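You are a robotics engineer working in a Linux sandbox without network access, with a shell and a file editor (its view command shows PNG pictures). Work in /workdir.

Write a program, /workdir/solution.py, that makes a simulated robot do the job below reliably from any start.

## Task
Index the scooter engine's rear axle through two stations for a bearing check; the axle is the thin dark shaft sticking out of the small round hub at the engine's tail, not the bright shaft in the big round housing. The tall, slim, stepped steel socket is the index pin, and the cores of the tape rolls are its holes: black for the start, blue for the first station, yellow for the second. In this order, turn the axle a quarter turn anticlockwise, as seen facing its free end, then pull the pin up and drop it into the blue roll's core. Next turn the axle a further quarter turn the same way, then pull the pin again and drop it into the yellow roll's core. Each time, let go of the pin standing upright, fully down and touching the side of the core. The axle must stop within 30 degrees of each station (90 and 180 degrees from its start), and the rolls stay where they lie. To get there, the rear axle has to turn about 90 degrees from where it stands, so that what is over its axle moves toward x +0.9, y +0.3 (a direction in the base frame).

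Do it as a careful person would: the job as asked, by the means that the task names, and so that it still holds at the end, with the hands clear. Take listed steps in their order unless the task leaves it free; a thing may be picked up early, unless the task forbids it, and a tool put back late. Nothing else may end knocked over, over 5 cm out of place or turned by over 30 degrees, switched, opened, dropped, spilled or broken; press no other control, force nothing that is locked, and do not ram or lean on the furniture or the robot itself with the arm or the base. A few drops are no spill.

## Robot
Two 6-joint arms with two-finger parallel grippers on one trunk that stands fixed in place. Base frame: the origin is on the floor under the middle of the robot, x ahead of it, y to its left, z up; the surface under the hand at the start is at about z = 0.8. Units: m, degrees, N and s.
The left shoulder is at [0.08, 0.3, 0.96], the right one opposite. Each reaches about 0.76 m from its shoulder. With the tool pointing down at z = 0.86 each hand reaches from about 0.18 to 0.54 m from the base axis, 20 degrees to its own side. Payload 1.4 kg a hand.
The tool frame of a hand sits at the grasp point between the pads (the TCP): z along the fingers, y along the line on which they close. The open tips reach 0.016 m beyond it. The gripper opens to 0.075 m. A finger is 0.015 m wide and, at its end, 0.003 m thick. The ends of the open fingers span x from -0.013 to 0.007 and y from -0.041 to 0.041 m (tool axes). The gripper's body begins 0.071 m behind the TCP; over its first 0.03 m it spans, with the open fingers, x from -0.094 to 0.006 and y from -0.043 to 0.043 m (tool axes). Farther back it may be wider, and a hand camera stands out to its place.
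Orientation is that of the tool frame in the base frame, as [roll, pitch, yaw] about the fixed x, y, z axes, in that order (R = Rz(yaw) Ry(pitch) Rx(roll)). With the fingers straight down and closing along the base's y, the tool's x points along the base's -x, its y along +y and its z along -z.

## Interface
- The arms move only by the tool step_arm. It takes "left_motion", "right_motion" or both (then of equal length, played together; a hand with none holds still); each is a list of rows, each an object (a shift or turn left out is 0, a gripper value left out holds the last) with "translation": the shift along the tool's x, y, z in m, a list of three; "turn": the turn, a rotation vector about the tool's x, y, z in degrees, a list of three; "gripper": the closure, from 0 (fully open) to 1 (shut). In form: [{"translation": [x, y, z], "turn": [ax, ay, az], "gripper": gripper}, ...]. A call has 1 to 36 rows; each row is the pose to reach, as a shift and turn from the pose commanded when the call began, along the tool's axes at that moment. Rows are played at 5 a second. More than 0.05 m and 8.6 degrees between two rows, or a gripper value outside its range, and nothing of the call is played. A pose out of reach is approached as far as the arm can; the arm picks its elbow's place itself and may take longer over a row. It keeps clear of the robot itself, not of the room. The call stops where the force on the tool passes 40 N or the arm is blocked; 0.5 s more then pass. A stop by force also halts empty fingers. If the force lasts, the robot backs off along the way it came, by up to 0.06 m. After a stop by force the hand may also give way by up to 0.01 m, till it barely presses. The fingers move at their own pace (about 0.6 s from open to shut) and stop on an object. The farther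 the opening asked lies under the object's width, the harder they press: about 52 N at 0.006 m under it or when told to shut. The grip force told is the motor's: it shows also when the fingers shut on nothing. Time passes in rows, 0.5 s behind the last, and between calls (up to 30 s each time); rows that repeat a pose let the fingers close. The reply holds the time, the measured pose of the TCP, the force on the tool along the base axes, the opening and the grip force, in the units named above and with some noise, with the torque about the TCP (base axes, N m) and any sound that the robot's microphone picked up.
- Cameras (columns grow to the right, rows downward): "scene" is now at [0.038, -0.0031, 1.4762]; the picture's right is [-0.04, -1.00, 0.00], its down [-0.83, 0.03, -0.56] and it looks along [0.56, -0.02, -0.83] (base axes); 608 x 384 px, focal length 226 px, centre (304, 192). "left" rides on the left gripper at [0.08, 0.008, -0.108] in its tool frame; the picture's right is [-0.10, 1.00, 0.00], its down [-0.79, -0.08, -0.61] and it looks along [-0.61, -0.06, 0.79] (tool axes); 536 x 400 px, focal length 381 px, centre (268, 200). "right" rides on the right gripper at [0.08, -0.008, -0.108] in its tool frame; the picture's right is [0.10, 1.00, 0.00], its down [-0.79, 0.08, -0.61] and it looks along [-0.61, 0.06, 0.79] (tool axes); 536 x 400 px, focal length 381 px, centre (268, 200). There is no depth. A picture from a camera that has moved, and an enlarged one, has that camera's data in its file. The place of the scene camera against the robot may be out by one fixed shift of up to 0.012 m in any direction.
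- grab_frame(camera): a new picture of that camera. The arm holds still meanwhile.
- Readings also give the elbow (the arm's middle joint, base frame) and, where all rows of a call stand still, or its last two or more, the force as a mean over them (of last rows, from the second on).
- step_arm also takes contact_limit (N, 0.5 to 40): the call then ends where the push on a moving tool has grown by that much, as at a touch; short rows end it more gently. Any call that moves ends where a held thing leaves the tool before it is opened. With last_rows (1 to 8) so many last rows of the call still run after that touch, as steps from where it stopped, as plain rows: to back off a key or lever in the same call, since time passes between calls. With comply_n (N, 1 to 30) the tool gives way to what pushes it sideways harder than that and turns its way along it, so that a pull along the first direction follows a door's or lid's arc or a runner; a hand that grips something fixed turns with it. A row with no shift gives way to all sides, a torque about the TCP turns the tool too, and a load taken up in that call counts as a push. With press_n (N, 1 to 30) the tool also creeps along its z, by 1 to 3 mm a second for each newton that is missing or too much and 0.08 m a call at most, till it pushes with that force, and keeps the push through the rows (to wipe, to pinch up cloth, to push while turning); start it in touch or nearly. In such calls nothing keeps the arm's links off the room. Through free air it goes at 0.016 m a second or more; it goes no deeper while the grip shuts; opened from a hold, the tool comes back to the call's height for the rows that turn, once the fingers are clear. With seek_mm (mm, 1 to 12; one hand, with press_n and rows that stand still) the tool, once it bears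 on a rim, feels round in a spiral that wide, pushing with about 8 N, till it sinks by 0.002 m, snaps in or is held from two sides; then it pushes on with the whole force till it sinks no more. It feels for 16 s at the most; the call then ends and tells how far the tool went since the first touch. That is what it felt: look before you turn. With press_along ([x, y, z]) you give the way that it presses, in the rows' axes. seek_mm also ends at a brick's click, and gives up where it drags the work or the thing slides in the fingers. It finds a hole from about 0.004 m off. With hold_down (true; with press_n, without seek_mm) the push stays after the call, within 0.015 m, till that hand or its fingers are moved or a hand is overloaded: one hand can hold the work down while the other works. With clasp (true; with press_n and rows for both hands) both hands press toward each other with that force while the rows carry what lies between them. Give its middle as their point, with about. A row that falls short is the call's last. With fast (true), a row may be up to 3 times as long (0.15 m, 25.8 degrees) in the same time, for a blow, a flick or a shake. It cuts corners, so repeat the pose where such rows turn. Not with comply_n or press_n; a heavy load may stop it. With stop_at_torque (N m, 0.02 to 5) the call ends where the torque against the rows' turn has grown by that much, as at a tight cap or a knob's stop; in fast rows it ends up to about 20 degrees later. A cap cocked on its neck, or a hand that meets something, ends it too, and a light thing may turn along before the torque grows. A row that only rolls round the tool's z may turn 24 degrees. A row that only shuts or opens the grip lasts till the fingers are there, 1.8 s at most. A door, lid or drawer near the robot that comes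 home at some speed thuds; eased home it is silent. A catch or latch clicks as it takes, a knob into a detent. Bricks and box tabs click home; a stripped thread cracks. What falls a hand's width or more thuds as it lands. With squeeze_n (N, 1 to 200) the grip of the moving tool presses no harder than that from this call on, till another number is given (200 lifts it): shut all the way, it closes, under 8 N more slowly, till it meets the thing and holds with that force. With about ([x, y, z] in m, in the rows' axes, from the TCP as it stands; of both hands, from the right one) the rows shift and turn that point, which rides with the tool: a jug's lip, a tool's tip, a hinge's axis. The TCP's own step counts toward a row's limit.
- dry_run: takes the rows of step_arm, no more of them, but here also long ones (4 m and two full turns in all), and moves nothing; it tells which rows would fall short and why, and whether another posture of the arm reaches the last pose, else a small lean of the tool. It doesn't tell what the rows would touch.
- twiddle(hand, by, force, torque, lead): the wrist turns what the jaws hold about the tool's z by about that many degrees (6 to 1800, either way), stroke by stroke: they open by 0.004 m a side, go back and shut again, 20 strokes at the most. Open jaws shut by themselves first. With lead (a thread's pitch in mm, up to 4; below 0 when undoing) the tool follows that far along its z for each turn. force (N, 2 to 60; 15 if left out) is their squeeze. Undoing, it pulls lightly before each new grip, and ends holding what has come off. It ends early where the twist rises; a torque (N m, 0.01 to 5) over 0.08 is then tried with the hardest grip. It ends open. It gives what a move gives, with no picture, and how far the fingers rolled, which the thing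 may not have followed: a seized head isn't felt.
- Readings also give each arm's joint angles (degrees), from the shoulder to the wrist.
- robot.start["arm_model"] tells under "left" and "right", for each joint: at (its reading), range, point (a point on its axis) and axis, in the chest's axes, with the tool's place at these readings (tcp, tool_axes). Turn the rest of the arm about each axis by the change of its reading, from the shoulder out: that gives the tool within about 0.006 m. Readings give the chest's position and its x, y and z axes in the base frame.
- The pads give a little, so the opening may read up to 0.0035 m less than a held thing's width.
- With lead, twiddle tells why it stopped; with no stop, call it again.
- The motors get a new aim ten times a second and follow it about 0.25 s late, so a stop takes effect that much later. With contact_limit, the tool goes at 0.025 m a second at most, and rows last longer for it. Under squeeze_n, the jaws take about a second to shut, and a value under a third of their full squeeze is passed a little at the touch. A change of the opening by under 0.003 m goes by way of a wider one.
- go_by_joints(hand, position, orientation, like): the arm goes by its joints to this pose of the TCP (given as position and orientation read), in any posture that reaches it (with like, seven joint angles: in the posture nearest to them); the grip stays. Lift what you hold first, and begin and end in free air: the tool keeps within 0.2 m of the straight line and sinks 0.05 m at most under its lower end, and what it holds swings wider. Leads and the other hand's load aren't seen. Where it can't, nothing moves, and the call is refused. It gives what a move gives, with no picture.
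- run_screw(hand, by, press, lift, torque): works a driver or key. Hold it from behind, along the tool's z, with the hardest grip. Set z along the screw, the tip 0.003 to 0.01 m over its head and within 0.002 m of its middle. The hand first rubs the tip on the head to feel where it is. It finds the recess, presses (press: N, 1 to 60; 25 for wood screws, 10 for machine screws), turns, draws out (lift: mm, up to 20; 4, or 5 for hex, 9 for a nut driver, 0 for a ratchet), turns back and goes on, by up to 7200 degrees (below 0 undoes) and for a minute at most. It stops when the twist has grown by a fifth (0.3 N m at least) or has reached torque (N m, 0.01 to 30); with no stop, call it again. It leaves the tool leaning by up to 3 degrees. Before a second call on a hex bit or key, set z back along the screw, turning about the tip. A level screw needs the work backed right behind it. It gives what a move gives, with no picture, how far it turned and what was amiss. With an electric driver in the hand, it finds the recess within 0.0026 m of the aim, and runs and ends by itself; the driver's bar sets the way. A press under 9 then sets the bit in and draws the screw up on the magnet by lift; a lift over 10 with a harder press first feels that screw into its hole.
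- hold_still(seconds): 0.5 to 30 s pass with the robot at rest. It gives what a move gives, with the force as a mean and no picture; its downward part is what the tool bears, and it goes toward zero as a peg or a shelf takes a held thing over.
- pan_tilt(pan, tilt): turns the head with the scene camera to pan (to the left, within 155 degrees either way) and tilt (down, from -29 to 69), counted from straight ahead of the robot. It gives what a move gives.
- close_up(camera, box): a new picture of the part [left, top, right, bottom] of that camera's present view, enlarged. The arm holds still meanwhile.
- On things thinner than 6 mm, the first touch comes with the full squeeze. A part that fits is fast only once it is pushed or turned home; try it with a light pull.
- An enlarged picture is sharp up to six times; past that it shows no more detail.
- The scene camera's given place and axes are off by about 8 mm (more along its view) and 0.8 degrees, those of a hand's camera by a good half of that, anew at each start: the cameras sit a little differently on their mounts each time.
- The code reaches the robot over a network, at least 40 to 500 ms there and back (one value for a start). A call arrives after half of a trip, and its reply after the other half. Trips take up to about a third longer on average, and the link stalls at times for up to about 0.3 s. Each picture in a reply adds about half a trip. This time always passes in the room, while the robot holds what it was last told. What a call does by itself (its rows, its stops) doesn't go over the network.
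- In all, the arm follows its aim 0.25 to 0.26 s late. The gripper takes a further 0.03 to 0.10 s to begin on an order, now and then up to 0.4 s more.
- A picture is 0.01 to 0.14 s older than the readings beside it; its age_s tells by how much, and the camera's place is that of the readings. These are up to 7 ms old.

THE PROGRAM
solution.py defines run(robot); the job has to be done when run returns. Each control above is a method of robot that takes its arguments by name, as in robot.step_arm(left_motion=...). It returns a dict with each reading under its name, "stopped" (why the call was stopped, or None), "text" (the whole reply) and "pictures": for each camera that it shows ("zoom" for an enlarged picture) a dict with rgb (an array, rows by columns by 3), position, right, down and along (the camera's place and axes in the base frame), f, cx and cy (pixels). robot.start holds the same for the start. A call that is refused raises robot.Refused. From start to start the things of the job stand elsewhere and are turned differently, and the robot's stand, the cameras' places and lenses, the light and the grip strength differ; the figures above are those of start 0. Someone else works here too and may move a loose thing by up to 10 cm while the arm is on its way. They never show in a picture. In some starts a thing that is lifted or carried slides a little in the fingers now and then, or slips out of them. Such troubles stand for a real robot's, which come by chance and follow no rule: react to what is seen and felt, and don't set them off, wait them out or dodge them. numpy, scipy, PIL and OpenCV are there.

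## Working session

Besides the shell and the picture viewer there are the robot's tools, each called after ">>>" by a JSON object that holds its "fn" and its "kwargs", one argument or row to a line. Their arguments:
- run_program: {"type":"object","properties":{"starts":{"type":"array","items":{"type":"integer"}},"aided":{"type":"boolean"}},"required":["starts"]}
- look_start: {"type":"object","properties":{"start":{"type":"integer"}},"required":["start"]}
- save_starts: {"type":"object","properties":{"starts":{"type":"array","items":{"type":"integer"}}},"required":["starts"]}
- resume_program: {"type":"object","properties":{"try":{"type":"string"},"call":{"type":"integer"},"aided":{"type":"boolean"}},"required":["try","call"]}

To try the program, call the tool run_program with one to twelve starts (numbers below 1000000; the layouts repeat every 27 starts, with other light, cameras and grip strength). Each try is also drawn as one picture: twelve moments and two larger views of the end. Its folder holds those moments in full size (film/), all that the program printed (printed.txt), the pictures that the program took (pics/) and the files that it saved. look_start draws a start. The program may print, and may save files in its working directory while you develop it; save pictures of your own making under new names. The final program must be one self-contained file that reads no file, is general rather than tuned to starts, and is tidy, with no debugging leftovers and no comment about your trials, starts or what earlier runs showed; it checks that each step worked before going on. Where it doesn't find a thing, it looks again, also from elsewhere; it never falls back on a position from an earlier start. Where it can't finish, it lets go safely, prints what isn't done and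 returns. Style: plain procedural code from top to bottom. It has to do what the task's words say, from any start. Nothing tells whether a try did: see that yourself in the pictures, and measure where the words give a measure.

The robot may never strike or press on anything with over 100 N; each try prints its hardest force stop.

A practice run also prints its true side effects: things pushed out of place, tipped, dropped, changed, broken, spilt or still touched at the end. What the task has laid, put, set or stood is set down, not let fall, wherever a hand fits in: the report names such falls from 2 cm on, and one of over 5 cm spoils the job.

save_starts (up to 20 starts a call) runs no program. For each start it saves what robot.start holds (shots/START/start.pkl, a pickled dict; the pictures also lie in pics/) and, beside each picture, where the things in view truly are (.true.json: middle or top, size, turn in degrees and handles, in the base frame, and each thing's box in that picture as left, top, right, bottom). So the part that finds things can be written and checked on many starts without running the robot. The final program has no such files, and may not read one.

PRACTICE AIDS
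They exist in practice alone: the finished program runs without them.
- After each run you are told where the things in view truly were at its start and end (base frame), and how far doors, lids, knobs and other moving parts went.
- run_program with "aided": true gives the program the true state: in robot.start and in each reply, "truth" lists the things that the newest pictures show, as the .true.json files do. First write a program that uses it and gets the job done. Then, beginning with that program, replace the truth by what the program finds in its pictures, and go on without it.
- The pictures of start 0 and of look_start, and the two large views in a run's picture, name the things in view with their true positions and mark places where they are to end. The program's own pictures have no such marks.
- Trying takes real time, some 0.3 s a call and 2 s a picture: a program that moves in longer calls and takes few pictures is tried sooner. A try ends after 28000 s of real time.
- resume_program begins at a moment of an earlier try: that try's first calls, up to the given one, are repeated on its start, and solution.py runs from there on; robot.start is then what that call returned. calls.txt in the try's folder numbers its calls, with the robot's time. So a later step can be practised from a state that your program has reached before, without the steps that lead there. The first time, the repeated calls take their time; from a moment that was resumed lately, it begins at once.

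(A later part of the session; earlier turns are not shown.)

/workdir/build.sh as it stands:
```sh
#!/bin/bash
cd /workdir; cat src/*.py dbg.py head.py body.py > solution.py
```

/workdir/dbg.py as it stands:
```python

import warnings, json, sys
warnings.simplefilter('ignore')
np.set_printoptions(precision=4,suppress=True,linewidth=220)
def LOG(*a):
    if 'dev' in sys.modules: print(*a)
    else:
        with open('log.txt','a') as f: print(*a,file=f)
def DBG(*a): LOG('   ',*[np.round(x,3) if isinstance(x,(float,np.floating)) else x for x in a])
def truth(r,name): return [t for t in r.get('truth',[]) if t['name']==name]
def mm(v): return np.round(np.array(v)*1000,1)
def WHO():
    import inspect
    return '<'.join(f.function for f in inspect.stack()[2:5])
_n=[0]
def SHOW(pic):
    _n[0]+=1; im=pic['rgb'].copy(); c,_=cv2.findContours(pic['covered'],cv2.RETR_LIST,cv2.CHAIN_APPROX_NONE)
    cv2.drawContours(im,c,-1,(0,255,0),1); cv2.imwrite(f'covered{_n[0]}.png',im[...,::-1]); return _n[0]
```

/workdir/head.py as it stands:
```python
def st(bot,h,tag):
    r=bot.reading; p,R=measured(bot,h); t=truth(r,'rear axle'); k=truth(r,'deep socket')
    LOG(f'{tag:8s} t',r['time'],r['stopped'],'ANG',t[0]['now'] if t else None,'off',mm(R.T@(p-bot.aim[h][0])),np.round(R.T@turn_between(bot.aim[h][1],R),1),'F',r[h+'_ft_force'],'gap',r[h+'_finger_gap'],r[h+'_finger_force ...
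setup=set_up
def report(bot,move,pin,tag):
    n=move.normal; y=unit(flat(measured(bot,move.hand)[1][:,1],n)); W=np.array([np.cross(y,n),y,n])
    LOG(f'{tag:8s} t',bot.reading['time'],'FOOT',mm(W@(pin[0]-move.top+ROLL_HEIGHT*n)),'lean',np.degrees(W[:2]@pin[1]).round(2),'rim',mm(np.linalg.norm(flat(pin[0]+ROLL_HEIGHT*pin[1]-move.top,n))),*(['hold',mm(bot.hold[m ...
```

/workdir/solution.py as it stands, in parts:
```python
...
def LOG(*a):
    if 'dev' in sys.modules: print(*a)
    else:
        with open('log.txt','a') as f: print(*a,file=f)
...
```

```bash
cd /workdir && python3 - <<'EOF'
import cv2,numpy as np
ims=[cv2.resize(cv2.imread(f'/workdir/runs/058_start{s}/covered{k}.png'),(402,300),interpolation=cv2.INTER_AREA) for s,k in ((150,1),(150,2),(148,2))]
cv2.imwrite('/workdir/my/cov.png',np.hstack(ims))
EOF
```

```text
(no output)
```

View /workdir/my/cov.png

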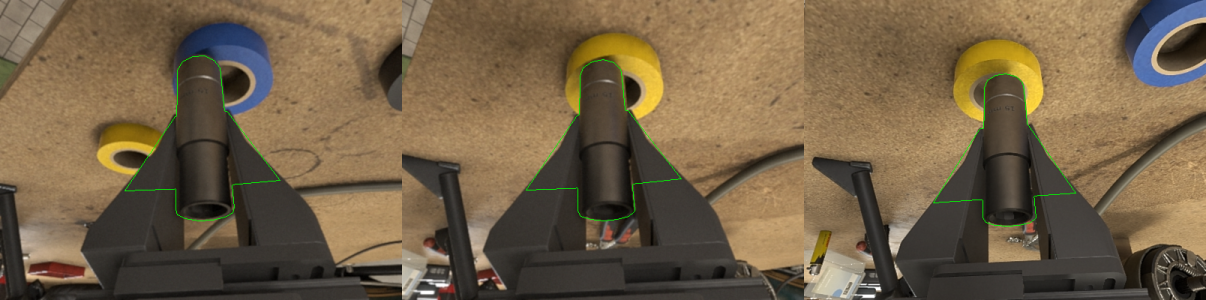

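```bash
cd /workdir && cat > body.py <<'EOF'

_fit_roll=fit_roll
_plan=[0,0,1, 0,0,0, 0,1]
def fit_roll(pic,*a):
    r=_fit_roll(pic,*a)
    if 'covered' in pic and _plan:
        keep=_plan.pop(0); LOG('INJECT keep',keep,'found',r is not None)
        if not keep: return None
    return r
EOF
./build.sh && tail -12 solution.py
```

```text
def report(bot,move,pin,tag):
    n=move.normal; y=unit(flat(measured(bot,move.hand)[1][:,1],n)); W=np.array([np.cross(y,n),y,n])
    LOG(f'{tag:8s} t',bot.reading['time'],'FOOT',mm(W@(pin[0]-move.top+ROLL_HEIGHT*n)),'lean',np.degrees(W[:2]@pin[1]).round(2),'rim',mm(np.linalg.norm(flat(pin[0]+ROLL_HEIGHT*pin[1]-move.top,n))),*(['hold',mm(bot.hold[move.hand][0]),np.degrees(bot.hold[move.hand][1][:2]).round(1)] if tag=='held' else []))

_fit_roll=fit_roll
_plan=[0,0,1, 0,0,0, 0,1]
def fit_roll(pic,*a):
    r=_fit_roll(pic,*a)
    if 'covered' in pic and _plan:
        keep=_plan.pop(0); LOG('INJECT keep',keep,'found',r is not None)
        if not keep: return None
    return r
```

>>> {"fn": "run_program", "kwargs": {
  "starts": [150,145,143],
  "aided": true
}}

```text
start 150: the program ran to its end; ended at 358 s after 327 calls; force stops 0; side effects: none; picture: runs/059_start150/film.png
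truly, at the start (base frame, m): rear axle middle [0.758, -0.187, 0.909], turned to 0.0 degrees (shut 0.0, open 360.0); deep socket middle [0.45, 0.15, 0.84], turned -90.0 degrees; insulating tape middle [0.361, 0.046, 0.809], turned -27.0 degrees; insulating tape middle [0.381, -0.074, 0.809], turned 103.0 degrees; centre stand middle [0.412, -0.356, 0.905], turned to -0.0 degrees (shut 85.0, open 0.0); insulating tape middle [0.45, 0.15, 0.809], turned -90.0 degrees; long string of old sealant middle [0.504, -0.353, 0.802]; grey hose middle [0.584, -0.108, 0.844]; water pump pliers middle [0.631, -0.334, 0.809], turned -90.0 degrees; grease brush middle [0.63, 0.24, 0.808], turned 2.0 degrees; gearbox cover middle [0.597, 0.439, 0.807], turned -86.0 degrees; pliers handle middle [0.628, -0.318, 0.81], turned to -0.0 degrees (shut -3.0, open 28.0); piston middle [0.67, 0.29, 0.823], turned -70.0 degrees; crankcase bolt middle [0.555, -0.291, 1.102], turned -161.0 degrees; crankcase bolt middle [0.502, -0.307, 1.145], turned -161.0 degrees; scooter engine middle [0.631, -0.376, 1.034], turned -161.0 degrees
truly, at the end (base frame, m): rear axle middle [0.758, -0.187, 0.909], turned to 184.6 degrees (shut 0.0, open 360.0); deep socket middle [0.382, -0.072, 0.84], turned -145.0 degrees; insulating tape middle [0.362, 0.05, 0.809], turned -26.0 degrees; insulating tape middle [0.379, -0.076, 0.809], turned 102.0 degrees; centre stand middle [0.412, -0.356, 0.905], turned to -0.0 degrees (shut 85.0, open 0.0); lighter flint wheel middle [0.326, -0.537, 0.865], turned to -0.0 degrees (shut 0.0, open 360.0); lighter gas key middle [0.321, -0.539, 0.859], slid to -0.0 (shut 0.0, open 0.003); engine spark plug middle [0.404, -0.396, 1.173], turned to 0.0 degrees (shut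 0.0, open 360.0); crankcase bolt middle [0.456, -0.333, 1.082], turned -161.0 degrees; lighter middle [0.329, -0.537, 0.834], turned -165.0 degrees; crankshaft middle [0.514, -0.278, 1.063], turned to 0.0 degrees (shut 0.0, open 360.0); crankcase bolt middle [0.502, -0.307, 1.145], turned -161.0 degrees; long string of old sealant middle [0.504, -0.353, 0.802]; short string of old sealant middle [0.511, -0.348, 0.802]; crankcase bolt middle [0.535, -0.332, 1.182], turned -161.0 degrees; ratchet middle [0.438, -0.622, 0.811], turned 129.0 degrees
truly, parts that move: rear axle turns from 0 (shut) to 360 (open) degrees: 0 at the start, 0 to 184.6 on the way, 184.6 at the end; centre stand turns from 85 (shut) to 0 (open) degrees: -0 at the start, -0 to -0 on the way, -0 at the end; pliers handle turns from -3 (shut) to 28 (open) degrees: -0 at the start, -0 to -0 on the way, -0 at the end; engine spark plug turns from 0 (shut) to 360 (open) degrees: 0 at the start, 0 to 0 on the way, 0 at the end; crankshaft turns from 0 (shut) to 360 (open) degrees: 0 at the start, 0 to 0 on the way, 0 at the end; clear box lid turns from 0 (shut) to 170 (open) degrees: 69 at the start, 69 to 69 on the way, 69 at the end; lighter flint wheel turns from 0 (shut) to 360 (open) degrees: -0 at the start, -0 to -0 on the way, -0 at the end; lighter gas key slides from 0 (shut) to 3 (open) mm: -0 at the start, -0 to -0 on the way, -0 at the end
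Trouble: the hand did not find the yellow roll
Done.

start 145: the program ran to its end; ended at 455 s after 382 calls; force stops 0; side effects: none; picture: runs/059_start145/film.png
truly, at the start (base frame, m): rear axle middle [0.708, -0.187, 0.909], turned to 0.0 degrees (shut 0.0, open 360.0); deep socket middle [0.4, 0.15, 0.84], turned -90.0 degrees; insulating tape middle [0.377, 0.056, 0.809], turned 38.0 degrees; insulating tape middle [0.299, -0.11, 0.809], turned -173.0 degrees; centre stand middle [0.362, -0.356, 0.905], turned to -0.0 degrees (shut 85.0, open 0.0); short string of old sealant middle [0.461, -0.348, 0.802]; long string of old sealant middle [0.454, -0.353, 0.802]; insulating tape middle [0.4, 0.15, 0.809], turned -90.0 degrees; crankcase bolt middle [0.46, -0.309, 1.025], turned -161.0 degrees; grey hose middle [0.534, -0.108, 0.844]; water pump pliers middle [0.581, -0.334, 0.809], turned -90.0 degrees; grease brush middle [0.58, 0.24, 0.808], turned 2.0 degrees; gearbox cover middle [0.547, 0.439, 0.807], turned -86.0 degrees; pliers handle middle [0.578, -0.318, 0.81], turned to -0.0 degrees (shut -3.0, open 28.0); piston middle [0.62, 0.29, 0.823], turned -70.0 degrees; scooter engine middle [0.581, -0.376, 1.034], turned -161.0 degrees
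truly, at the end (base frame, m): rear axle middle [0.708, -0.187, 0.909], turned to 179.4 degrees (shut 0.0, open 360.0); deep socket middle [0.302, -0.11, 0.84], turned -156.0 degrees; insulating tape middle [0.37, 0.06, 0.809], turned 36.0 degrees; insulating tape middle [0.298, -0.112, 0.809], turned -171.0 degrees; centre stand middle [0.362, -0.356, 0.905], turned to -0.0 degrees (shut 85.0, open 0.0); crankcase bolt middle [0.406, -0.333, 1.082], turned -161.0 degrees; engine spark plug middle [0.354, -0.396, 1.173], turned to 0.0 degrees (shut 0.0, open 360.0); lighter middle [0.279, -0.537, 0.834], turned -165.0 degrees; crankshaft middle [0.464, -0.278, 1.063], turned to 0.0 degrees (shut 0.0, open 360.0); crankcase bolt middle [0.452, -0.307, 1.145], turned -161.0 degrees; long string of old sealant middle [0.454, -0.353, 0.802]; short string of old sealant middle [0.461, -0.348, 0.802]; crankcase bolt middle [0.485, -0.332, 1.182], turned -161.0 degrees; insulating tape middle [0.397, 0.151, 0.809], turned -89.0 degrees; ratchet middle [0.388, -0.622, 0.811], turned 129.0 degrees; scooter engine middle [0.581, -0.376, 1.034], turned -161.0 degrees
truly, parts that move: rear axle turns from 0 (shut) to 360 (open) degrees: 0 at the start, -0.1 to 179.4 on the way, 179.4 at the end; centre stand turns from 85 (shut) to 0 (open) degrees: -0 at the start, -0 to -0 on the way, -0 at the end; pliers handle turns from -3 (shut) to 28 (open) degrees: -0 at the start, -0 to -0 on the way, -0 at the end; battery pack latch turns from 0 (shut) to 14 (open) degrees: -0 at the start, -0 to -0 on the way, -0 at the end; engine spark plug turns from 0 (shut) to 360 (open) degrees: 0 at the start, 0 to 0 on the way, 0 at the end; crankshaft turns from 0 (shut) to 360 (open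) degrees: 0 at the start, 0 to 0 on the way, 0 at the end; clear box lid turns from 0 (shut) to 170 (open) degrees: 69 at the start, 69 to 69 on the way, 69 at the end
Trouble: the pin has slid too far in the fingers
Trouble: the hand did not find the yellow roll
Done.

start 143: the program ran to its end; ended at 412 s after 386 calls; force stops 0; side effects: none; picture: runs/059_start143/film.png
truly, at the start (base frame, m): rear axle middle [0.708, -0.237, 0.909], turned to 0.0 degrees (shut 0.0, open 360.0); deep socket middle [0.4, 0.1, 0.84], turned -90.0 degrees; insulating tape middle [0.435, -0.093, 0.809], turned -5.0 degrees; insulating tape middle [0.28, -0.102, 0.809], turned -128.0 degrees; grey hose middle [0.534, -0.158, 0.844]; centre stand middle [0.362, -0.406, 0.905], turned to -0.0 degrees (shut 85.0, open 0.0); gearbox cover middle [0.547, 0.389, 0.807], turned -86.0 degrees; insulating tape middle [0.4, 0.1, 0.809], turned -90.0 degrees; grease brush middle [0.58, 0.19, 0.808], turned 2.0 degrees; water pump pliers middle [0.581, -0.384, 0.809], turned -90.0 degrees; piston middle [0.62, 0.24, 0.823], turned -70.0 degrees; pliers handle middle [0.578, -0.368, 0.81], turned to -0.0 degrees (shut -3.0, open 28.0); carburettor float bowl middle [0.65, 0.32, 0.813], turned -78.0 degrees; crankcase bolt middle [0.505, -0.341, 1.102], turned -161.0 degrees; scooter engine middle [0.581, -0.426, 1.034], turned -161.0 degrees; battery pack middle [0.6, 0.5, 0.822], turned -90.0 degrees
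truly, at the end (base frame, m): rear axle middle [0.708, -0.237, 0.909], turned to 179.9 degrees (shut 0.0, open 360.0); deep socket middle [0.278, -0.1, 0.84], turned -88.0 degrees; insulating tape middle [0.43, -0.096, 0.809], turned -3.0 degrees; insulating tape middle [0.282, -0.103, 0.809], turned -127.0 degrees; centre stand middle [0.362, -0.406, 0.905], turned to -0.0 degrees (shut 85.0, open 0.0); crankcase bolt middle [0.406, -0.383, 1.082], turned -161.0 degrees; engine spark plug middle [0.354, -0.446, 1.173], turned to 0.0 degrees (shut 0.0, open 360.0); lighter flint wheel middle [0.276, -0.587, 0.865], turned to -0.0 degrees (shut 0.0, open 360.0); lighter gas key middle [0.271, -0.589, 0.859], slid to -0.0 (shut 0.0, open 0.003); crankshaft middle [0.464, -0.328, 1.063], turned to 0.0 degrees (shut 0.0, open 360.0); crankcase bolt middle [0.452, -0.357, 1.145], turned -161.0 degrees; lighter middle [0.279, -0.587, 0.834], turned -165.0 degrees; crankcase bolt middle [0.505, -0.341, 1.102], turned -161.0 degrees; crankcase bolt middle [0.489, -0.346, 1.154], turned -161.0 degrees; long string of old sealant middle [0.454, -0.403, 0.802]; crankcase bolt middle [0.485, -0.382, 1.182], turned -161.0 degrees
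truly, parts that move: rear axle turns from 0 (shut) to 360 (open) degrees: 0 at the start, 0 to 179.9 on the way, 179.9 at the end; centre stand turns from 85 (shut) to 0 (open) degrees: -0 at the start, -0 to -0 on the way, -0 at the end; pliers handle turns from -3 (shut) to 28 (open) degrees: -0 at the start, -0 to -0 on the way, -0 at the end; engine spark plug turns from 0 (shut) to 360 (open) degrees: 0 at the start, 0 to 0 on the way, 0 at the end; crankshaft turns from 0 (shut) to 360 (open) degrees: 0 at the start, 0 to 0 on the way, 0 at the end; lighter flint wheel turns from 0 (shut) to 360 (open) degrees: -0 at the start, -0 to -0 on the way, -0 at the end; lighter gas key slides from 0 (shut) to 3 (open) mm: -0 at the start, -0 to -0 on the way, -0 at the end
Trouble: the hand did not find the yellow roll
Done.
```

```bash
cd /workdir && for s in 150 145 143; do echo "== $s"; grep -B1 "INJECT" runs/059_start$s/log.txt | grep -v '^--' | paste - - | sed -E 's/tape \[.*\] //' | cut -c1-130; grep -E "TROUBLE|FORCE.*stopped" runs/059_start$s/log.txt | cut -c1-120; done
```

```text
== 150
    roll blue 0.387 0.471 0.417 [361.2  57.9 808. ] [ 6.  -1.8] blue	INJECT keep 0 found True
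    roll blue 0.555 0.662 0.646 [358.8  59.1 809.7] [ 6.4 -1.4] blue	INJECT keep 0 found True
    roll blue 0.818 0.941 1.0 [356.   58.9 813.4] [ 6.8 -0.8] blue	INJECT keep 1 found True
    roll yellow 0.378 0.375 0.354 [385.8 -58.1 807.5] [ 6.3 -2.1] yellow	INJECT keep 0 found True
    roll yellow 0.308 0.316 0.312 [383.8 -59.7 806.4] [ 3.7 -3.5] yellow	INJECT keep 0 found True
    roll yellow 0.445 0.375 0.479 [378.9 -61.  805.6] [ 5.2 -3.4] yellow	INJECT keep 0 found True
    roll yellow 0.389 0.353 0.375 [385.8 -58.5 806.8] [ 6.2 -2.7] yellow	INJECT keep 0 found True
    covered 8	INJECT keep 1 found False
TROUBLE the hand did not find the yellow roll
== 145
    roll blue 0.509 0.566 0.5 [381.2  43.  823.6] [-2.8  1.8] blue	INJECT keep 0 found True
    roll blue 0.686 0.779 0.688 [384.9  44.5 822.6] [-2.8  1.3] blue	INJECT keep 0 found True
    roll blue 0.822 0.985 1.0 [386.5  45.9 822.3] [-2.5  0.4] blue	INJECT keep 1 found True
    roll yellow 0.401 0.426 0.417 [ 297.6 -131.1  826.6] [-2.4  4.6] yellow	INJECT keep 0 found True
    roll yellow 0.482 0.449 0.562 [ 302.2 -131.2  826.3] [-2.7  2.6] yellow	INJECT keep 0 found True
    roll yellow 0.693 0.699 0.75 [ 305.2 -131.6  826.2] [-2.7  3. ] yellow	INJECT keep 0 found True
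    roll yellow 0.408 0.419 0.396 [ 297.3 -130.8  826.9] [-2.4  3.3] yellow	INJECT keep 0 found True
    roll yellow 0.478 0.471 0.562 [ 302.3 -131.9  825.6] [-2.7  3.2] yellow	INJECT keep 1 found True
TROUBLE the pin has slid too far in the fingers
TROUBLE the hand did not find the yellow roll
== 143
    roll blue 0.441 0.5 0.375 [ 433.  -121.3  837.9] [-4.9  5.2] blue	INJECT keep 0 found True
    roll blue 0.414 0.463 0.458 [ 434.4 -119.2  841.1] [-5.4  5.1] blue	INJECT keep 0 found True
    roll blue 0.477 0.529 0.521 [ 435.6 -119.   842.6] [-5.  5.] blue	INJECT keep 1 found True
    roll yellow 0.51 0.507 0.562 [281.2 -85.5 827.8] [-5.1 -3.6] yellow	INJECT keep 0 found True
    roll yellow 0.703 0.735 0.896 [282.7 -85.8 825. ] [-3.1 -3.1] yellow	INJECT keep 0 found True
    roll yellow 0.416 0.397 0.5 [281.5 -88.2 826. ] [-6.2 -4. ] yellow	INJECT keep 0 found True
    roll yellow 0.546 0.603 0.667 [280.9 -85.6 828.3] [-5.1 -3.4] yellow	INJECT keep 0 found True
    roll yellow 0.686 0.757 0.833 [282.3 -86.  825.9] [-2.7 -2.2] yellow	INJECT keep 1 found True
TROUBLE the hand did not find the yellow roll
```

```bash
cd /workdir && ls && ls src && grep -n "shown.mean" src/*.py && cat strip.py && cat body.py | head -40
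```

```text
bak
body.py
body_drop.py
body_full.py
body_moved.py
body_pin.py
body_pinonly.py
body_resume.py
body_topple.py
build.sh
clean.py
clean_a.py
clean_b.py
dbg.py
dev.py
edit1.py
head.py
kin.py
lg.sh
lg2.sh
lib0.py
main.py
mont.py
my
pics
plan.py
runs
shots
solution.py
src
start0
strip.py
stub.py
t1.py
t10.py
t11.py
t12.py
t13.py
t14.py
t15.py
t16.py
t17.py
t18.py
t19.py
t2.py
t20.py
t21.py
t22.py
t23.py
t24.py
t25.py
t26.py
t27.py
t28.py
t29.py
t3.py
t30.py
t31.py
t32.py
t33.py
t34.py
t35.py
t36.py
t37.py
t38.py
t39.py
t4.py
t40.py
t41.py
t42.py
t43.py
t44.py
t45.py
t46.py
t47.py
t48.py
t49.py
t5.py
t50.py
t51.py
t52.py
t53.py
t54.py
t55.py
t6.py
t60.py
t61.py
t62.py
t7.py
t8.py
t9.py
tab.py
tidy.py
vis0.py
10_base.py
20_fit.py
30_arm.py
35_travel.py
40_cam.py
45_head.py
50_hub.py
55_axle.py
60_pin.py
65_move.py
70_fallen.py
75_rescue.py
90_run.py
src/60_pin.py:13:    if shown.mean() < 0.3:
src/60_pin.py:17:    DBG('roll', colour, score, quality, shown.mean(), mm(top), np.degrees(normal[:2]).round(1), 'tape', (tape - core).round(2), seen)
src/60_pin.py:18:    return (top, normal) if min(score / 0.3, quality / 0.4) > (1 + shown.mean()) / 2 and seen == colour else None
import glob,re,ast
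out=''
for f in sorted(glob.glob('/workdir/src/*.py')):
    out+=''.join(l for l in open(f) if not re.match(r'\s*(DBG|LOG|st|report)\(',l))
out=re.sub(r'\n{4,}','\n\n\n',out).rstrip('\n')+'\n'
ast.parse(out)
assert not re.search(r'\b(DBG|LOG|report|mm|truth)\b|\bst\(',out), re.findall(r'.*\b(?:DBG|LOG|report|mm|truth)\b.*',out)
open('/workdir/solution.py','w').write(out); print(out.count('\n'),'lines')

_fit_roll=fit_roll
_plan=[0,0,1, 0,0,0, 0,1]
def fit_roll(pic,*a):
    r=_fit_roll(pic,*a)
    if 'covered' in pic and _plan:
        keep=_plan.pop(0); LOG('INJECT keep',keep,'found',r is not None)
        if not keep: return None
    return r
```

```bash
cd /workdir && : > body.py && python3 strip.py && awk 'length>120' solution.py | wc -l && sed -n 1,480p solution.py
```

```text
1383 lines
0
"""Index a scooter engine's rear axle through two stations, moving the index pin from roll to roll.

The arms are soft and their readings are a few millimetres and degrees off, so the head camera only
says roughly where things are. Each hand then fits a 3-D outline of the thing to its own camera's
picture and moves relative to that. Units: metres, degrees, seconds.
"""
from types import SimpleNamespace

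import cv2
import numpy as np
from scipy import ndimage
from scipy.optimize import least_squares
from scipy.spatial.transform import Rotation

ATTEMPTS = 5
CHANCE = np.random.default_rng(0)
UP = np.array([0.0, 0.0, 1.0])
BENCH = 0.8
GREY, WARM, TINT = (1 / 3, 1 / 3, 1 / 3), (1.3, 0, -0.6), (1.6, 0, -1.6)

# The robot.
SIDE = {"left": 1, "right": -1}
UPPER_ARM, FOREARM, ELBOW_OFFSET, WRIST, TOOL_LENGTH, TOOL_OFFSET = 0.264, 0.245, 0.06, 0.074, 0.1663, 0.044
ELBOW_STRAIGHT = np.degrees(np.arctan2(ELBOW_OFFSET, FOREARM))
JOINT_LOW = np.array([-145, -85, ELBOW_STRAIGHT + 6, -86, 5, -115])
JOINT_HIGH = np.array([145, 115, 172, 86, 175, 115])
DEAD_BAND = np.array([0.2, 0.55, 0.4, 0.4, 0.2, 0.2])
FOLDED, TUCKED, PARKED = (-8, 95, 80, 90, 0), (-30, 118, 80, 90, 0), -30
OPENING, NARROW, FINGERTIP, PAD, SAFE_HEIGHT = 0.075, 0.039, 0.0157, 0.01, 0.118
CAMERA_PLACE, TRUNK_RADIUS = np.array([0.08, 0.0, -0.108]), 0.13
HEAD_VIEWS = ((0, 48), (-25, 45), (25, 45), (0, 62), (0, 35))
FINGER_OUTLINE = np.array([[-24.2, 0, -8.0], [-5.6, 0, 15.4], [5.2, 0, 15.7],
                           [8.2, 1.1, 12.0], [8.2, 5.9, -14.2], [8.2, 16.4, -39.2]]) / 1000

# The engine's tail: rings on the hub's face as (radius, +1 if brighter outside), and the axle.
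HUB_RINGS = ((0.0282, 1), (0.0318, -1), (0.0473, 1), (0.0505, -1))
HUB_RADIUS, HUB_DEPTH = 0.054, 0.025
AXLE_LENGTH, AXLE_RADIUS, AXLE_DIMPLE, AXLE_HEIGHT = 0.0315, 0.008, 0.0027, 0.109
AXLE_TOP_MOVES = np.array([0.9, 0.3, 0.0])
STROKE, AXLE_TOLERANCE = 30, 10
SPLINES, SPLINE_END, SPLINE_RADII = 18, 0.007, (0.0088, 0.0091, 0.0094)

# The tape rolls. For each: its log colour against the bench, and a mix of colours in which it is dark.
ROLL_RADIUS, ROLL_HEIGHT, CORE_OUTSIDE, CORE_INSIDE = 0.031, 0.019, 0.02055, 0.0172
TAPE_COLOUR = {"black": (-0.49, -0.35, -0.15), "blue": (-0.38, -0.05, 0.55), "yellow": (0.43, 0.46, -0.07)}
TAPE_MIX = {"black": (1.2, 0, -0.4), "blue": (1.2, 0, -0.4), "yellow": (0, -0.5, 1.2)}

# The pin, and the rings round it as (height, radius): its groove, its step and the edge of its top.
PIN_LENGTH, PIN_RADIUS, PIN_STEP, PIN_NECK, PIN_RIM, PIN_BORE = 0.08, 0.0121, 0.0526, 0.01065, 0.0101, 0.0085
PIN_RINGS = ((0.0152, PIN_RADIUS), (0.0166, PIN_RADIUS), (PIN_STEP, PIN_RADIUS),
             (0.0533, PIN_NECK), (PIN_LENGTH, 0.0103))
PIN_GRIP, CARRY_HEIGHT, CORE_PLAY = 0.036, 0.038, CORE_INSIDE - PIN_RADIUS


class Trouble(Exception):
    """A step cannot be finished."""


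class Blocked(Trouble):
    """An arm met something on a way that should have been free."""


# ---------------------------------------------------------------------------------- geometry

def unit(vector):
    return np.asarray(vector, float) / np.linalg.norm(vector, axis=-1, keepdims=True)


def turned(vector):
    """Rotation matrix of a rotation vector in degrees."""
    return Rotation.from_rotvec(vector, degrees=True).as_matrix()


def turn_between(first, second):
    """Rotation vector in degrees that takes the axes first to the axes second."""
    return Rotation.from_matrix(second @ first.T).as_rotvec(degrees=True)


def across(axis):
    """Two unit vectors that are square to the axis and to each other."""
    first = unit(np.cross(axis, UP if abs(axis[2]) < 0.8 else [1.0, 0, 0]))
    return first, np.cross(axis, first)


def leaned(axis, lean):
    """The axis, leaned sideways by two small angles in radians."""
    first, second = across(axis)
    return unit(axis + lean[0] * first + lean[1] * second)


def flat(vector, axis=UP):
    """The part of a vector that is square to the axis."""
    return vector - (vector @ axis) * axis


# ---------------------------------------------------------------------------------- fitting outlines
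# An outline is an array of edge samples. Each has its place, its direction, the way to its bright
# side, and the mix of colours in which that side is the bright one.

def project(pic, points):
    offset = points - pic["position"]
    depth = offset @ pic["along"]
    return np.stack([pic["cx"] + pic["f"] * (offset @ pic["right"]) / depth,
                     pic["cy"] + pic["f"] * (offset @ pic["down"]) / depth], -1)


def in_view(pic, points):
    at = project(pic, points)
    inside = ((at > 2) & (at < np.array(pic["rgb"].shape[1::-1]) - 2)).all(1)
    return inside & (sample(pic["covered"], at) == 0) if "covered" in pic else inside


def edges(points, directions, bright, mix):
    return np.stack(np.broadcast_arrays(points, directions, bright, mix), 1)


def ring(centre, axis, radius, sign, count, mix):
    first, second = across(axis)
    angle = np.arange(count)[:, None] * 2 * np.pi / count
    out = np.cos(angle) * first + np.sin(angle) * second
    return edges(centre + radius * out, np.cross(axis, out), sign * out, mix)


def arc(pic, centre, axis, radius, sign, middle, half, count, mix):
    """Part of a ring, reaching half degrees either way from its middle; 0 is the side toward the camera."""
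    near = unit(flat(pic["position"] - centre, axis))
    angle = np.radians(middle + np.linspace(-half, half, count))[:, None]
    out = np.cos(angle) * near + np.sin(angle) * np.cross(axis, near)
    return edges(centre + radius * out, np.cross(axis, out), sign * out, mix)


def segment(start, end, bright, count, mix):
    return edges(start + (np.arange(count)[:, None] + 0.5) / count * (end - start), unit(end - start), bright, mix)


def sides(pic, centre, axis, radius, low, high, count, mix):
    """The two straight edges of a dark cylinder as the camera sees them."""
    sight = flat(pic["position"] - centre, axis)
    share = radius / np.linalg.norm(sight)
    parts = []
    for side in (-1, 1):
        out = share * unit(sight) + side * np.sqrt(1 - share ** 2) * np.cross(axis, unit(sight))
        parts.append(segment(centre + radius * out + low * axis, centre + radius * out + high * axis, out, count, mix))
    return np.concatenate(parts)


def shifted(outline, shift):
    """An outline moved by a shift, or copies of it moved by each of several."""
    return outline + shift[..., None, None, :] * [[1], [0], [0], [0]]


def in_picture(pic, outline):
    """The pixels of an outline, and its normals toward the bright side."""
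    points, direction, bright, _ = np.moveaxis(outline, -2, 0)
    at = project(pic, points)
    along = project(pic, points + 1e-4 * direction) - at
    normal = along[..., ::-1] * [1, -1] / np.linalg.norm(along, axis=-1, keepdims=True)
    return at, normal * np.sign((normal * (project(pic, points + 1e-4 * bright) - at)).sum(-1, keepdims=True))


def channel(pic, mix):
    """A mix of the colours on a log scale, so that edges count alike in any light."""
    if "log" not in pic:
        pic["log"] = np.log(cv2.GaussianBlur(pic["rgb"].astype(np.float32), (0, 0), 0.8) + 12)
    return pic["log"] @ np.float32(mix)


def by_colour(outline):
    """Each mix of colours that an outline needs, with the samples that show in it."""
    return [(tuple(mix), (outline[:, 3] == mix).all(1)) for mix in np.unique(outline[:, 3], axis=0)]


def sample(image, at):
    return ndimage.map_coordinates(image, [at[..., 1] - 0.5, at[..., 0] - 0.5], order=1, mode="nearest")


def edge_directions(pic, mix, blur):
    """The gradient to the right and down, cut to about unit length at clear edges and to nothing at the border."""
    if (mix, blur) not in pic:
        down, right = np.gradient(cv2.GaussianBlur(channel(pic, mix), (0, 0), blur))
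        size = np.hypot(right, down) + 0.03
        pic[mix, blur] = [np.pad((each / size)[1:-1, 1:-1], 1) for each in (right, down)]
    return pic[mix, blur]


def sweep(pic, outline, shifts, blur=0.6):
    """How well an outline lies on the picture's edges at each of many shifts."""
    scores = np.zeros(len(shifts))
    for mix, part in by_colour(outline):
        at, normal = in_picture(pic, shifted(outline[part], shifts))
        right, down = edge_directions(pic, mix, blur)
        scores += (sample(right, at) * normal[..., 0] + sample(down, at) * normal[..., 1]).sum(1)
    return scores / len(outline)


def search(pic, outline, spread, depths=(0.0,), blur=1.2):
    """Slide an outline over the picture by up to spread pixels; return the best score and its shift."""
    size = 2 * spread + 1
    layers = [(*(np.pad(each, size) for each in edge_directions(pic, mix, blur)), part)
              for mix, part in by_colour(outline)]
    middle = outline[:, 0].mean(0)
    best_score, best_shift = -1.0, np.zeros(3)
    for depth in depths:
        shift = depth * unit(middle - pic["position"])
        at, normal = in_picture(pic, shifted(outline, shift))
        votes = np.zeros((size, size), np.float32)
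        for right, down, part in layers:
            for (u, v), (nu, nv) in zip(np.floor(at[part]).astype(int) + size - spread, normal[part]):
                if 0 <= u <= right.shape[1] - size and 0 <= v <= right.shape[0] - size:
                    votes += nu * right[v:v + size, u:u + size] + nv * down[v:v + size, u:u + size]
        v, u = np.unravel_index(votes.argmax(), votes.shape)
        if votes[v, u] / len(at) > best_score:
            pixel = (middle + shift - pic["position"]) @ pic["along"] / pic["f"]
            best_score = votes[v, u] / len(at)
            best_shift = shift + pixel * ((u - spread) * pic["right"] + (v - spread) * pic["down"])
    return best_score, best_shift


def snap(pic, outline, reach):
    """For each sample the steepest rising edge within reach pixels, its normal, and whether there is one."""
    at, normal = in_picture(pic, outline)
    steps = np.arange(-reach - 0.5, reach + 0.6, 0.25)
    profile = np.zeros((len(at), len(steps)))
    for mix, part in by_colour(outline):
        profile[part] = sample(channel(pic, mix), at[part, None] + steps[:, None] * normal[part, None])
    slope = profile[:, 4:] - profile[:, :-4]
    peak = slope.argmax(1)
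    inner = np.clip(peak, 2, slope.shape[1] - 3)
    low, top, high = (slope[np.arange(len(at)), inner + k] for k in (-2, 0, 2))
    fine = 0.25 * np.clip((high - low) / np.maximum(2 * top - low - high, 1e-6), -1, 1)
    found = in_view(pic, outline[:, 0]) & (peak == inner) & (top > 0.03)
    return at + (steps[2:-2][inner] + fine)[:, None] * normal, normal, found


def fit(pic, model, loose, reaches=(4, 2.5, 2)):
    """Fit the parameters of model(x), which start at 0 and may stray by about loose, to the edges.

    Returns them with the share of the outline that lies on an edge.
    """
    loose = np.array(loose, float)
    x = np.zeros(len(loose))
    for reach in reaches:
        edge, normal, found = snap(pic, model(x * loose), reach)

        def misfit(x):
            off = ((project(pic, model(x * loose)[:, 0]) - edge) * normal).sum(1)[found] / (0.25 * reach)
            return np.r_[np.sign(off) * np.sqrt(np.log1p(off ** 2)), 0.5 * x]

        result = least_squares(misfit, x, ftol=1e-4)
        x = result.x
    return x * loose, (np.abs(result.fun[:found.sum()]) < 1.3).sum() / len(found)


# ---------------------------------------------------------------------------------- the arms
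# A pose is (place, axes) of a tool. Joint angles are six numbers, from the shoulder to the wrist.

def shoulder(hand):
    return np.array([0.06, 0.3 * SIDE[hand], 0.9602])


def links(hand, q):
    """The shoulder, elbow and two wrist points, the last wrist joint's axis, and the tool's pose."""
    side = SIDE[hand]
    axes = turned([0, 0, -side * q[0]])
    points = [shoulder(hand) + 0.02 * axes[:, 0]]
    for angle, link in zip(q[1:4], ([0, 0, UPPER_ARM], [-ELBOW_OFFSET, 0, FOREARM], [0, 0, WRIST])):
        axes = axes @ turned([0, angle, 0])
        points.append(points[-1] + axes @ link)
    tool = axes @ turned([-side * (q[4] - 90), 0, 0]) @ turned([0, 0, -side * q[5]])
    return points, -axes[:, 0], (points[-1] + tool @ [TOOL_OFFSET, 0, TOOL_LENGTH], tool)


def pose_of(hand, q):
    return links(hand, q)[2]


def joints_for(hand, pose):
    """The joint angles of a pose with the elbow up. Beyond reach, those of the arm at full stretch."""
    place, axes = pose
    side = SIDE[hand]
    reach = place - axes @ [TOOL_OFFSET, 0, TOOL_LENGTH] - shoulder(hand)
    out = unit(flat(reach))
    hinge = np.cross(UP, out)
    last = unit(flat(axes[:, 2], hinge))
    wrist = reach - 0.02 * out - WRIST * last
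    forearm = np.hypot(FOREARM, ELBOW_OFFSET)
    stretch = (wrist @ wrist - UPPER_ARM ** 2 - forearm ** 2) / (2 * UPPER_ARM * forearm)
    bend = max(np.arccos(np.clip(stretch, -1, 1)), np.radians(JOINT_LOW[2] - ELBOW_STRAIGHT))
    lift = np.arctan2(wrist @ out, wrist[2]) - np.arctan2(forearm * np.sin(bend), UPPER_ARM + forearm * np.cos(bend))
    elbow = bend + np.radians(ELBOW_STRAIGHT)
    pitch = (np.arctan2(last @ out, last[2]) - lift - elbow + np.pi) % (2 * np.pi) - np.pi
    unrolled = np.cross(hinge, last)
    roll = np.arctan2(axes[:, 0] @ np.cross(axes[:, 2], unrolled), axes[:, 0] @ unrolled)
    return np.degrees([-side * np.arctan2(out[1], out[0]), lift, elbow, pitch,
                       np.pi / 2 + side * np.arcsin(axes[:, 2] @ hinge), -side * roll])


def measured(bot, hand):
    axes = Rotation.from_euler("xyz", bot.reading[hand + "_orientation"], degrees=True).as_matrix()
    return np.array(bot.reading[hand + "_position"], float), axes


def finger_gap(bot, hand):
    return bot.reading[hand + "_finger_gap"]


def play(bot, hand, poses, closures=None, **options):
    """Move through poses, one a row. Returns False if the arm was stopped or fell short."""
    for first in range(0, len(poses), 36):
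        place, axes = bot.aim[hand]
        rows = [{"translation": (axes.T @ (to - place)).tolist(),
                 "turn": (axes.T @ turn_between(axes, to_axes)).tolist()}
                for to, to_axes in poses[first:first + 36]]
        for row, closure in zip(rows, [] if closures is None else closures[first:]):
            row["gripper"] = float(closure)
        bot.reading = bot.robot.step_arm(**{hand + "_motion": rows}, **options)
        for change in np.diff([joints_for(hand, pose) for pose in [bot.aim[hand]] + poses[first:first + 36]], axis=0):
            bot.slack[hand] = np.clip(bot.slack[hand] + change, -DEAD_BAND, DEAD_BAND)
        if bot.reading["stopped"] or "out of reach" in bot.reading["text"]:
            bot.aim[hand], bot.slack[hand] = measured(bot, hand), np.zeros(6)
            return False
        bot.aim[hand] = poses[first + len(rows) - 1]
    return True


def straight(start, end, step=0.02, turn=5.0):
    """Poses on the straight line from start to end."""
    shift, swing = end[0] - start[0], turn_between(start[1], end[1])
    count = int(max(np.linalg.norm(shift) / step, np.linalg.norm(swing) / turn)) + 1
    return [(start[0] + shift * share, turned(swing * share) @ start[1]) for share in np.arange(1, count + 1) / count]


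def set_fingers(bot, hand, *gaps, **options):
    """Bring the fingers to each of these openings in turn."""
    return play(bot, hand, [bot.aim[hand]] * len(gaps), [1 - gap / OPENING for gap in gaps], **options)


def nudge(bot, hand, target, step=0.01):
    """One move toward a target reading. Each joint that has to move is led across its friction."""
    now = joints_for(hand, measured(bot, hand))
    wanted = joints_for(hand, target) - now
    across_friction = 0.85 * (np.sign(wanted) * DEAD_BAND - bot.slack[hand]) * (np.abs(wanted) > 0.06)
    lead = np.clip(joints_for(hand, bot.aim[hand]) - now + across_friction, -4 * DEAD_BAND, 4 * DEAD_BAND)
    aim = pose_of(hand, np.clip(now + wanted + lead, JOINT_LOW, JOINT_HIGH))
    return play(bot, hand, straight(bot.aim[hand], aim, step))


def settle(bot, hand, target, tolerance=0.001, tries=6, step=0.01):
    """Bring the reading to the target pose. Returns False if the arm was stopped."""
    for _ in range(tries):
        place, axes = measured(bot, hand)
        shift, swing = np.linalg.norm(target[0] - place), np.linalg.norm(turn_between(axes, target[1]))
        if shift < tolerance and swing < 700 * tolerance:
            break
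        if not nudge(bot, hand, target, step):
            return False
    return True


def slacken(bot, hand):
    """Aim at where the tool is, so that the arm stops pushing."""
    return play(bot, hand, straight(bot.aim[hand], measured(bot, hand)))


def pointing_down(azimuth, tilt):
    """Tool axes with the fingers down and tilted outward, for an arm that points to this azimuth."""
    return turned(azimuth * UP) @ turned([0, 180 - tilt, 0])


def azimuth_of(hand, point):
    out = point - shoulder(hand)
    return np.degrees(np.arctan2(out[1], out[0]))


def room(hand, poses, hub=None):
    """How much room the joints have at these poses, and the arm over the bench; in degrees of the elbow.

    With a hub, the arm and its camera must also keep off the trunk, and off the engine behind the hub's face.
    """
    angles = np.array([joints_for(hand, pose) for pose in poses])
    short = max(np.linalg.norm(pose_of(hand, q)[0] - pose[0]) for q, pose in zip(angles, poses))
    points = np.concatenate([links(hand, q)[0] for q in angles])
    clear = points[:, 2].min() - BENCH
    if hub is not None:
        points = np.r_[points, [place + axes @ CAMERA_PLACE for place, axes in poses]]
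        clear = min(clear, ((points - hub[0]) @ hub[1]).min(),
                    np.linalg.norm(points[:, :2], axis=1).min() - TRUNK_RADIUS)
    to_stops = np.minimum(angles - JOINT_LOW, JOINT_HIGH - angles) * [1, 1, 1, 2, 2, 3]
    return min(to_stops.min(), 700 * (clear - 0.045)) - 1000 * short


def by_joints(hand, start, end):
    """Poses on the way that turns all joints evenly from start to end."""
    first, last = joints_for(hand, start), joints_for(hand, end)
    for count in range(2, 200):
        poses = [pose_of(hand, q) for q in np.linspace(first, last, count)]
        if all(len(straight(one, other, 0.035, 7)) == 1 for one, other in zip(poses, poses[1:])):
            break
    return poses[1:]


def drawn_in(hand, pose, posture):
    """The arm in this posture, in the upright plane that it has at the pose."""
    return pose_of(hand, np.r_[joints_for(hand, pose)[0], posture])


def travel(bot, hand, *poses):
    """Go through free air, past these poses."""
    way = [row for start, end in zip((bot.aim[hand],) + poses, poses) for row in by_joints(hand, start, end)]
    if not play(bot, hand, way):
        raise Blocked(f"the {hand} arm was stopped on its way")


def park(bot, hand):
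    """Tuck an arm away, clear of the other arm and of the head camera's view."""
    now, parked = bot.aim[hand], pose_of(hand, np.r_[PARKED, TUCKED])
    if np.linalg.norm(now[0] - parked[0]) > 0.02:
        travel(bot, hand, drawn_in(hand, now, FOLDED), drawn_in(hand, now, TUCKED), parked)


def reach_out(bot, hand, pose):
    travel(bot, hand, drawn_in(hand, pose, TUCKED), drawn_in(hand, pose, FOLDED), pose)


def withdraw(bot, hand):
    """Take a hand out of its work by the way noted for it, lift it over the pin's height, open it and park the arm."""
    while bot.way_back[hand]:
        play(bot, hand, straight(bot.aim[hand], bot.way_back[hand].pop(0)))
    place, axes = bot.aim[hand]
    rise = BENCH + SAFE_HEIGHT - place[2]
    if rise > 0:
        up_and_back = UP - 0.35 * unit(flat(place - shoulder(hand)))
        play(bot, hand, straight((place, axes), (place + rise * up_and_back, axes)))
    if finger_gap(bot, hand) < OPENING - 0.004:
        set_fingers(bot, hand, OPENING, OPENING)
    park(bot, hand)


# ---------------------------------------------------------------------------------- the hand cameras

def hand_picture(bot, hand, around=None, radius=0.0):
    """A picture of a hand camera, with its place corrected; enlarged to a ball of space if one is given."""
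    if around is None:
        pic = dict(bot.robot.grab_frame(camera=hand)["pictures"][hand])
    else:
        pic = enlarged(bot, hand, hand_view(bot, hand), around, radius)
    pic["position"] = pic["position"] - measured(bot, hand)[1] @ bot.camera_shift[hand]
    return pic


def hand_view(bot, hand):
    """Where a hand camera is now, without taking a picture."""
    first = bot.robot.start["pictures"][hand]
    (place, axes), (first_place, first_axes) = measured(bot, hand), bot.first_pose[hand]
    swing = axes @ first_axes.T
    return dict(first, position=place + swing @ (first["position"] - first_place) - axes @ bot.camera_shift[hand],
                **{name: swing @ first[name] for name in ("right", "down", "along")})


def enlarged(bot, camera, view, around, radius):
    """A close-up that just holds a ball of space, or several balls."""
    size, around = np.array(view["rgb"].shape[1::-1]), np.reshape(around, (-1, 3))
    margin = (np.multiply(radius, view["f"]) / ((around - view["position"]) @ view["along"]))[:, None]
    low, high = (project(view, around) - margin).min(0), (project(view, around) + margin).max(0)
    half = np.clip(((high - low) / size).max(), 1 / 6, 1) * size / 2
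    middle = np.clip((low + high) / 2, half, size - half)
    box = np.r_[middle - half, middle + half].round().astype(int).tolist()
    return dict(bot.robot.close_up(camera=camera, box=box)["pictures"]["zoom"])


def finger_outline(pose, gap):
    place, axes = pose
    parts = []
    for side in (-1, 1):
        corners = place + ((FINGER_OUTLINE + [0, gap / 2, 0]) * [1, side, 1]) @ axes.T
        outward = side * axes[:, 1]
        stretches = (-outward, 12), (-outward, 4), (axes[:, 2], 2), (outward, 10), (outward, 10)
        for k, (bright, count) in enumerate(stretches):
            parts.append(segment(corners[k], corners[k + 1], bright, count, WARM))
    return np.concatenate(parts)
```

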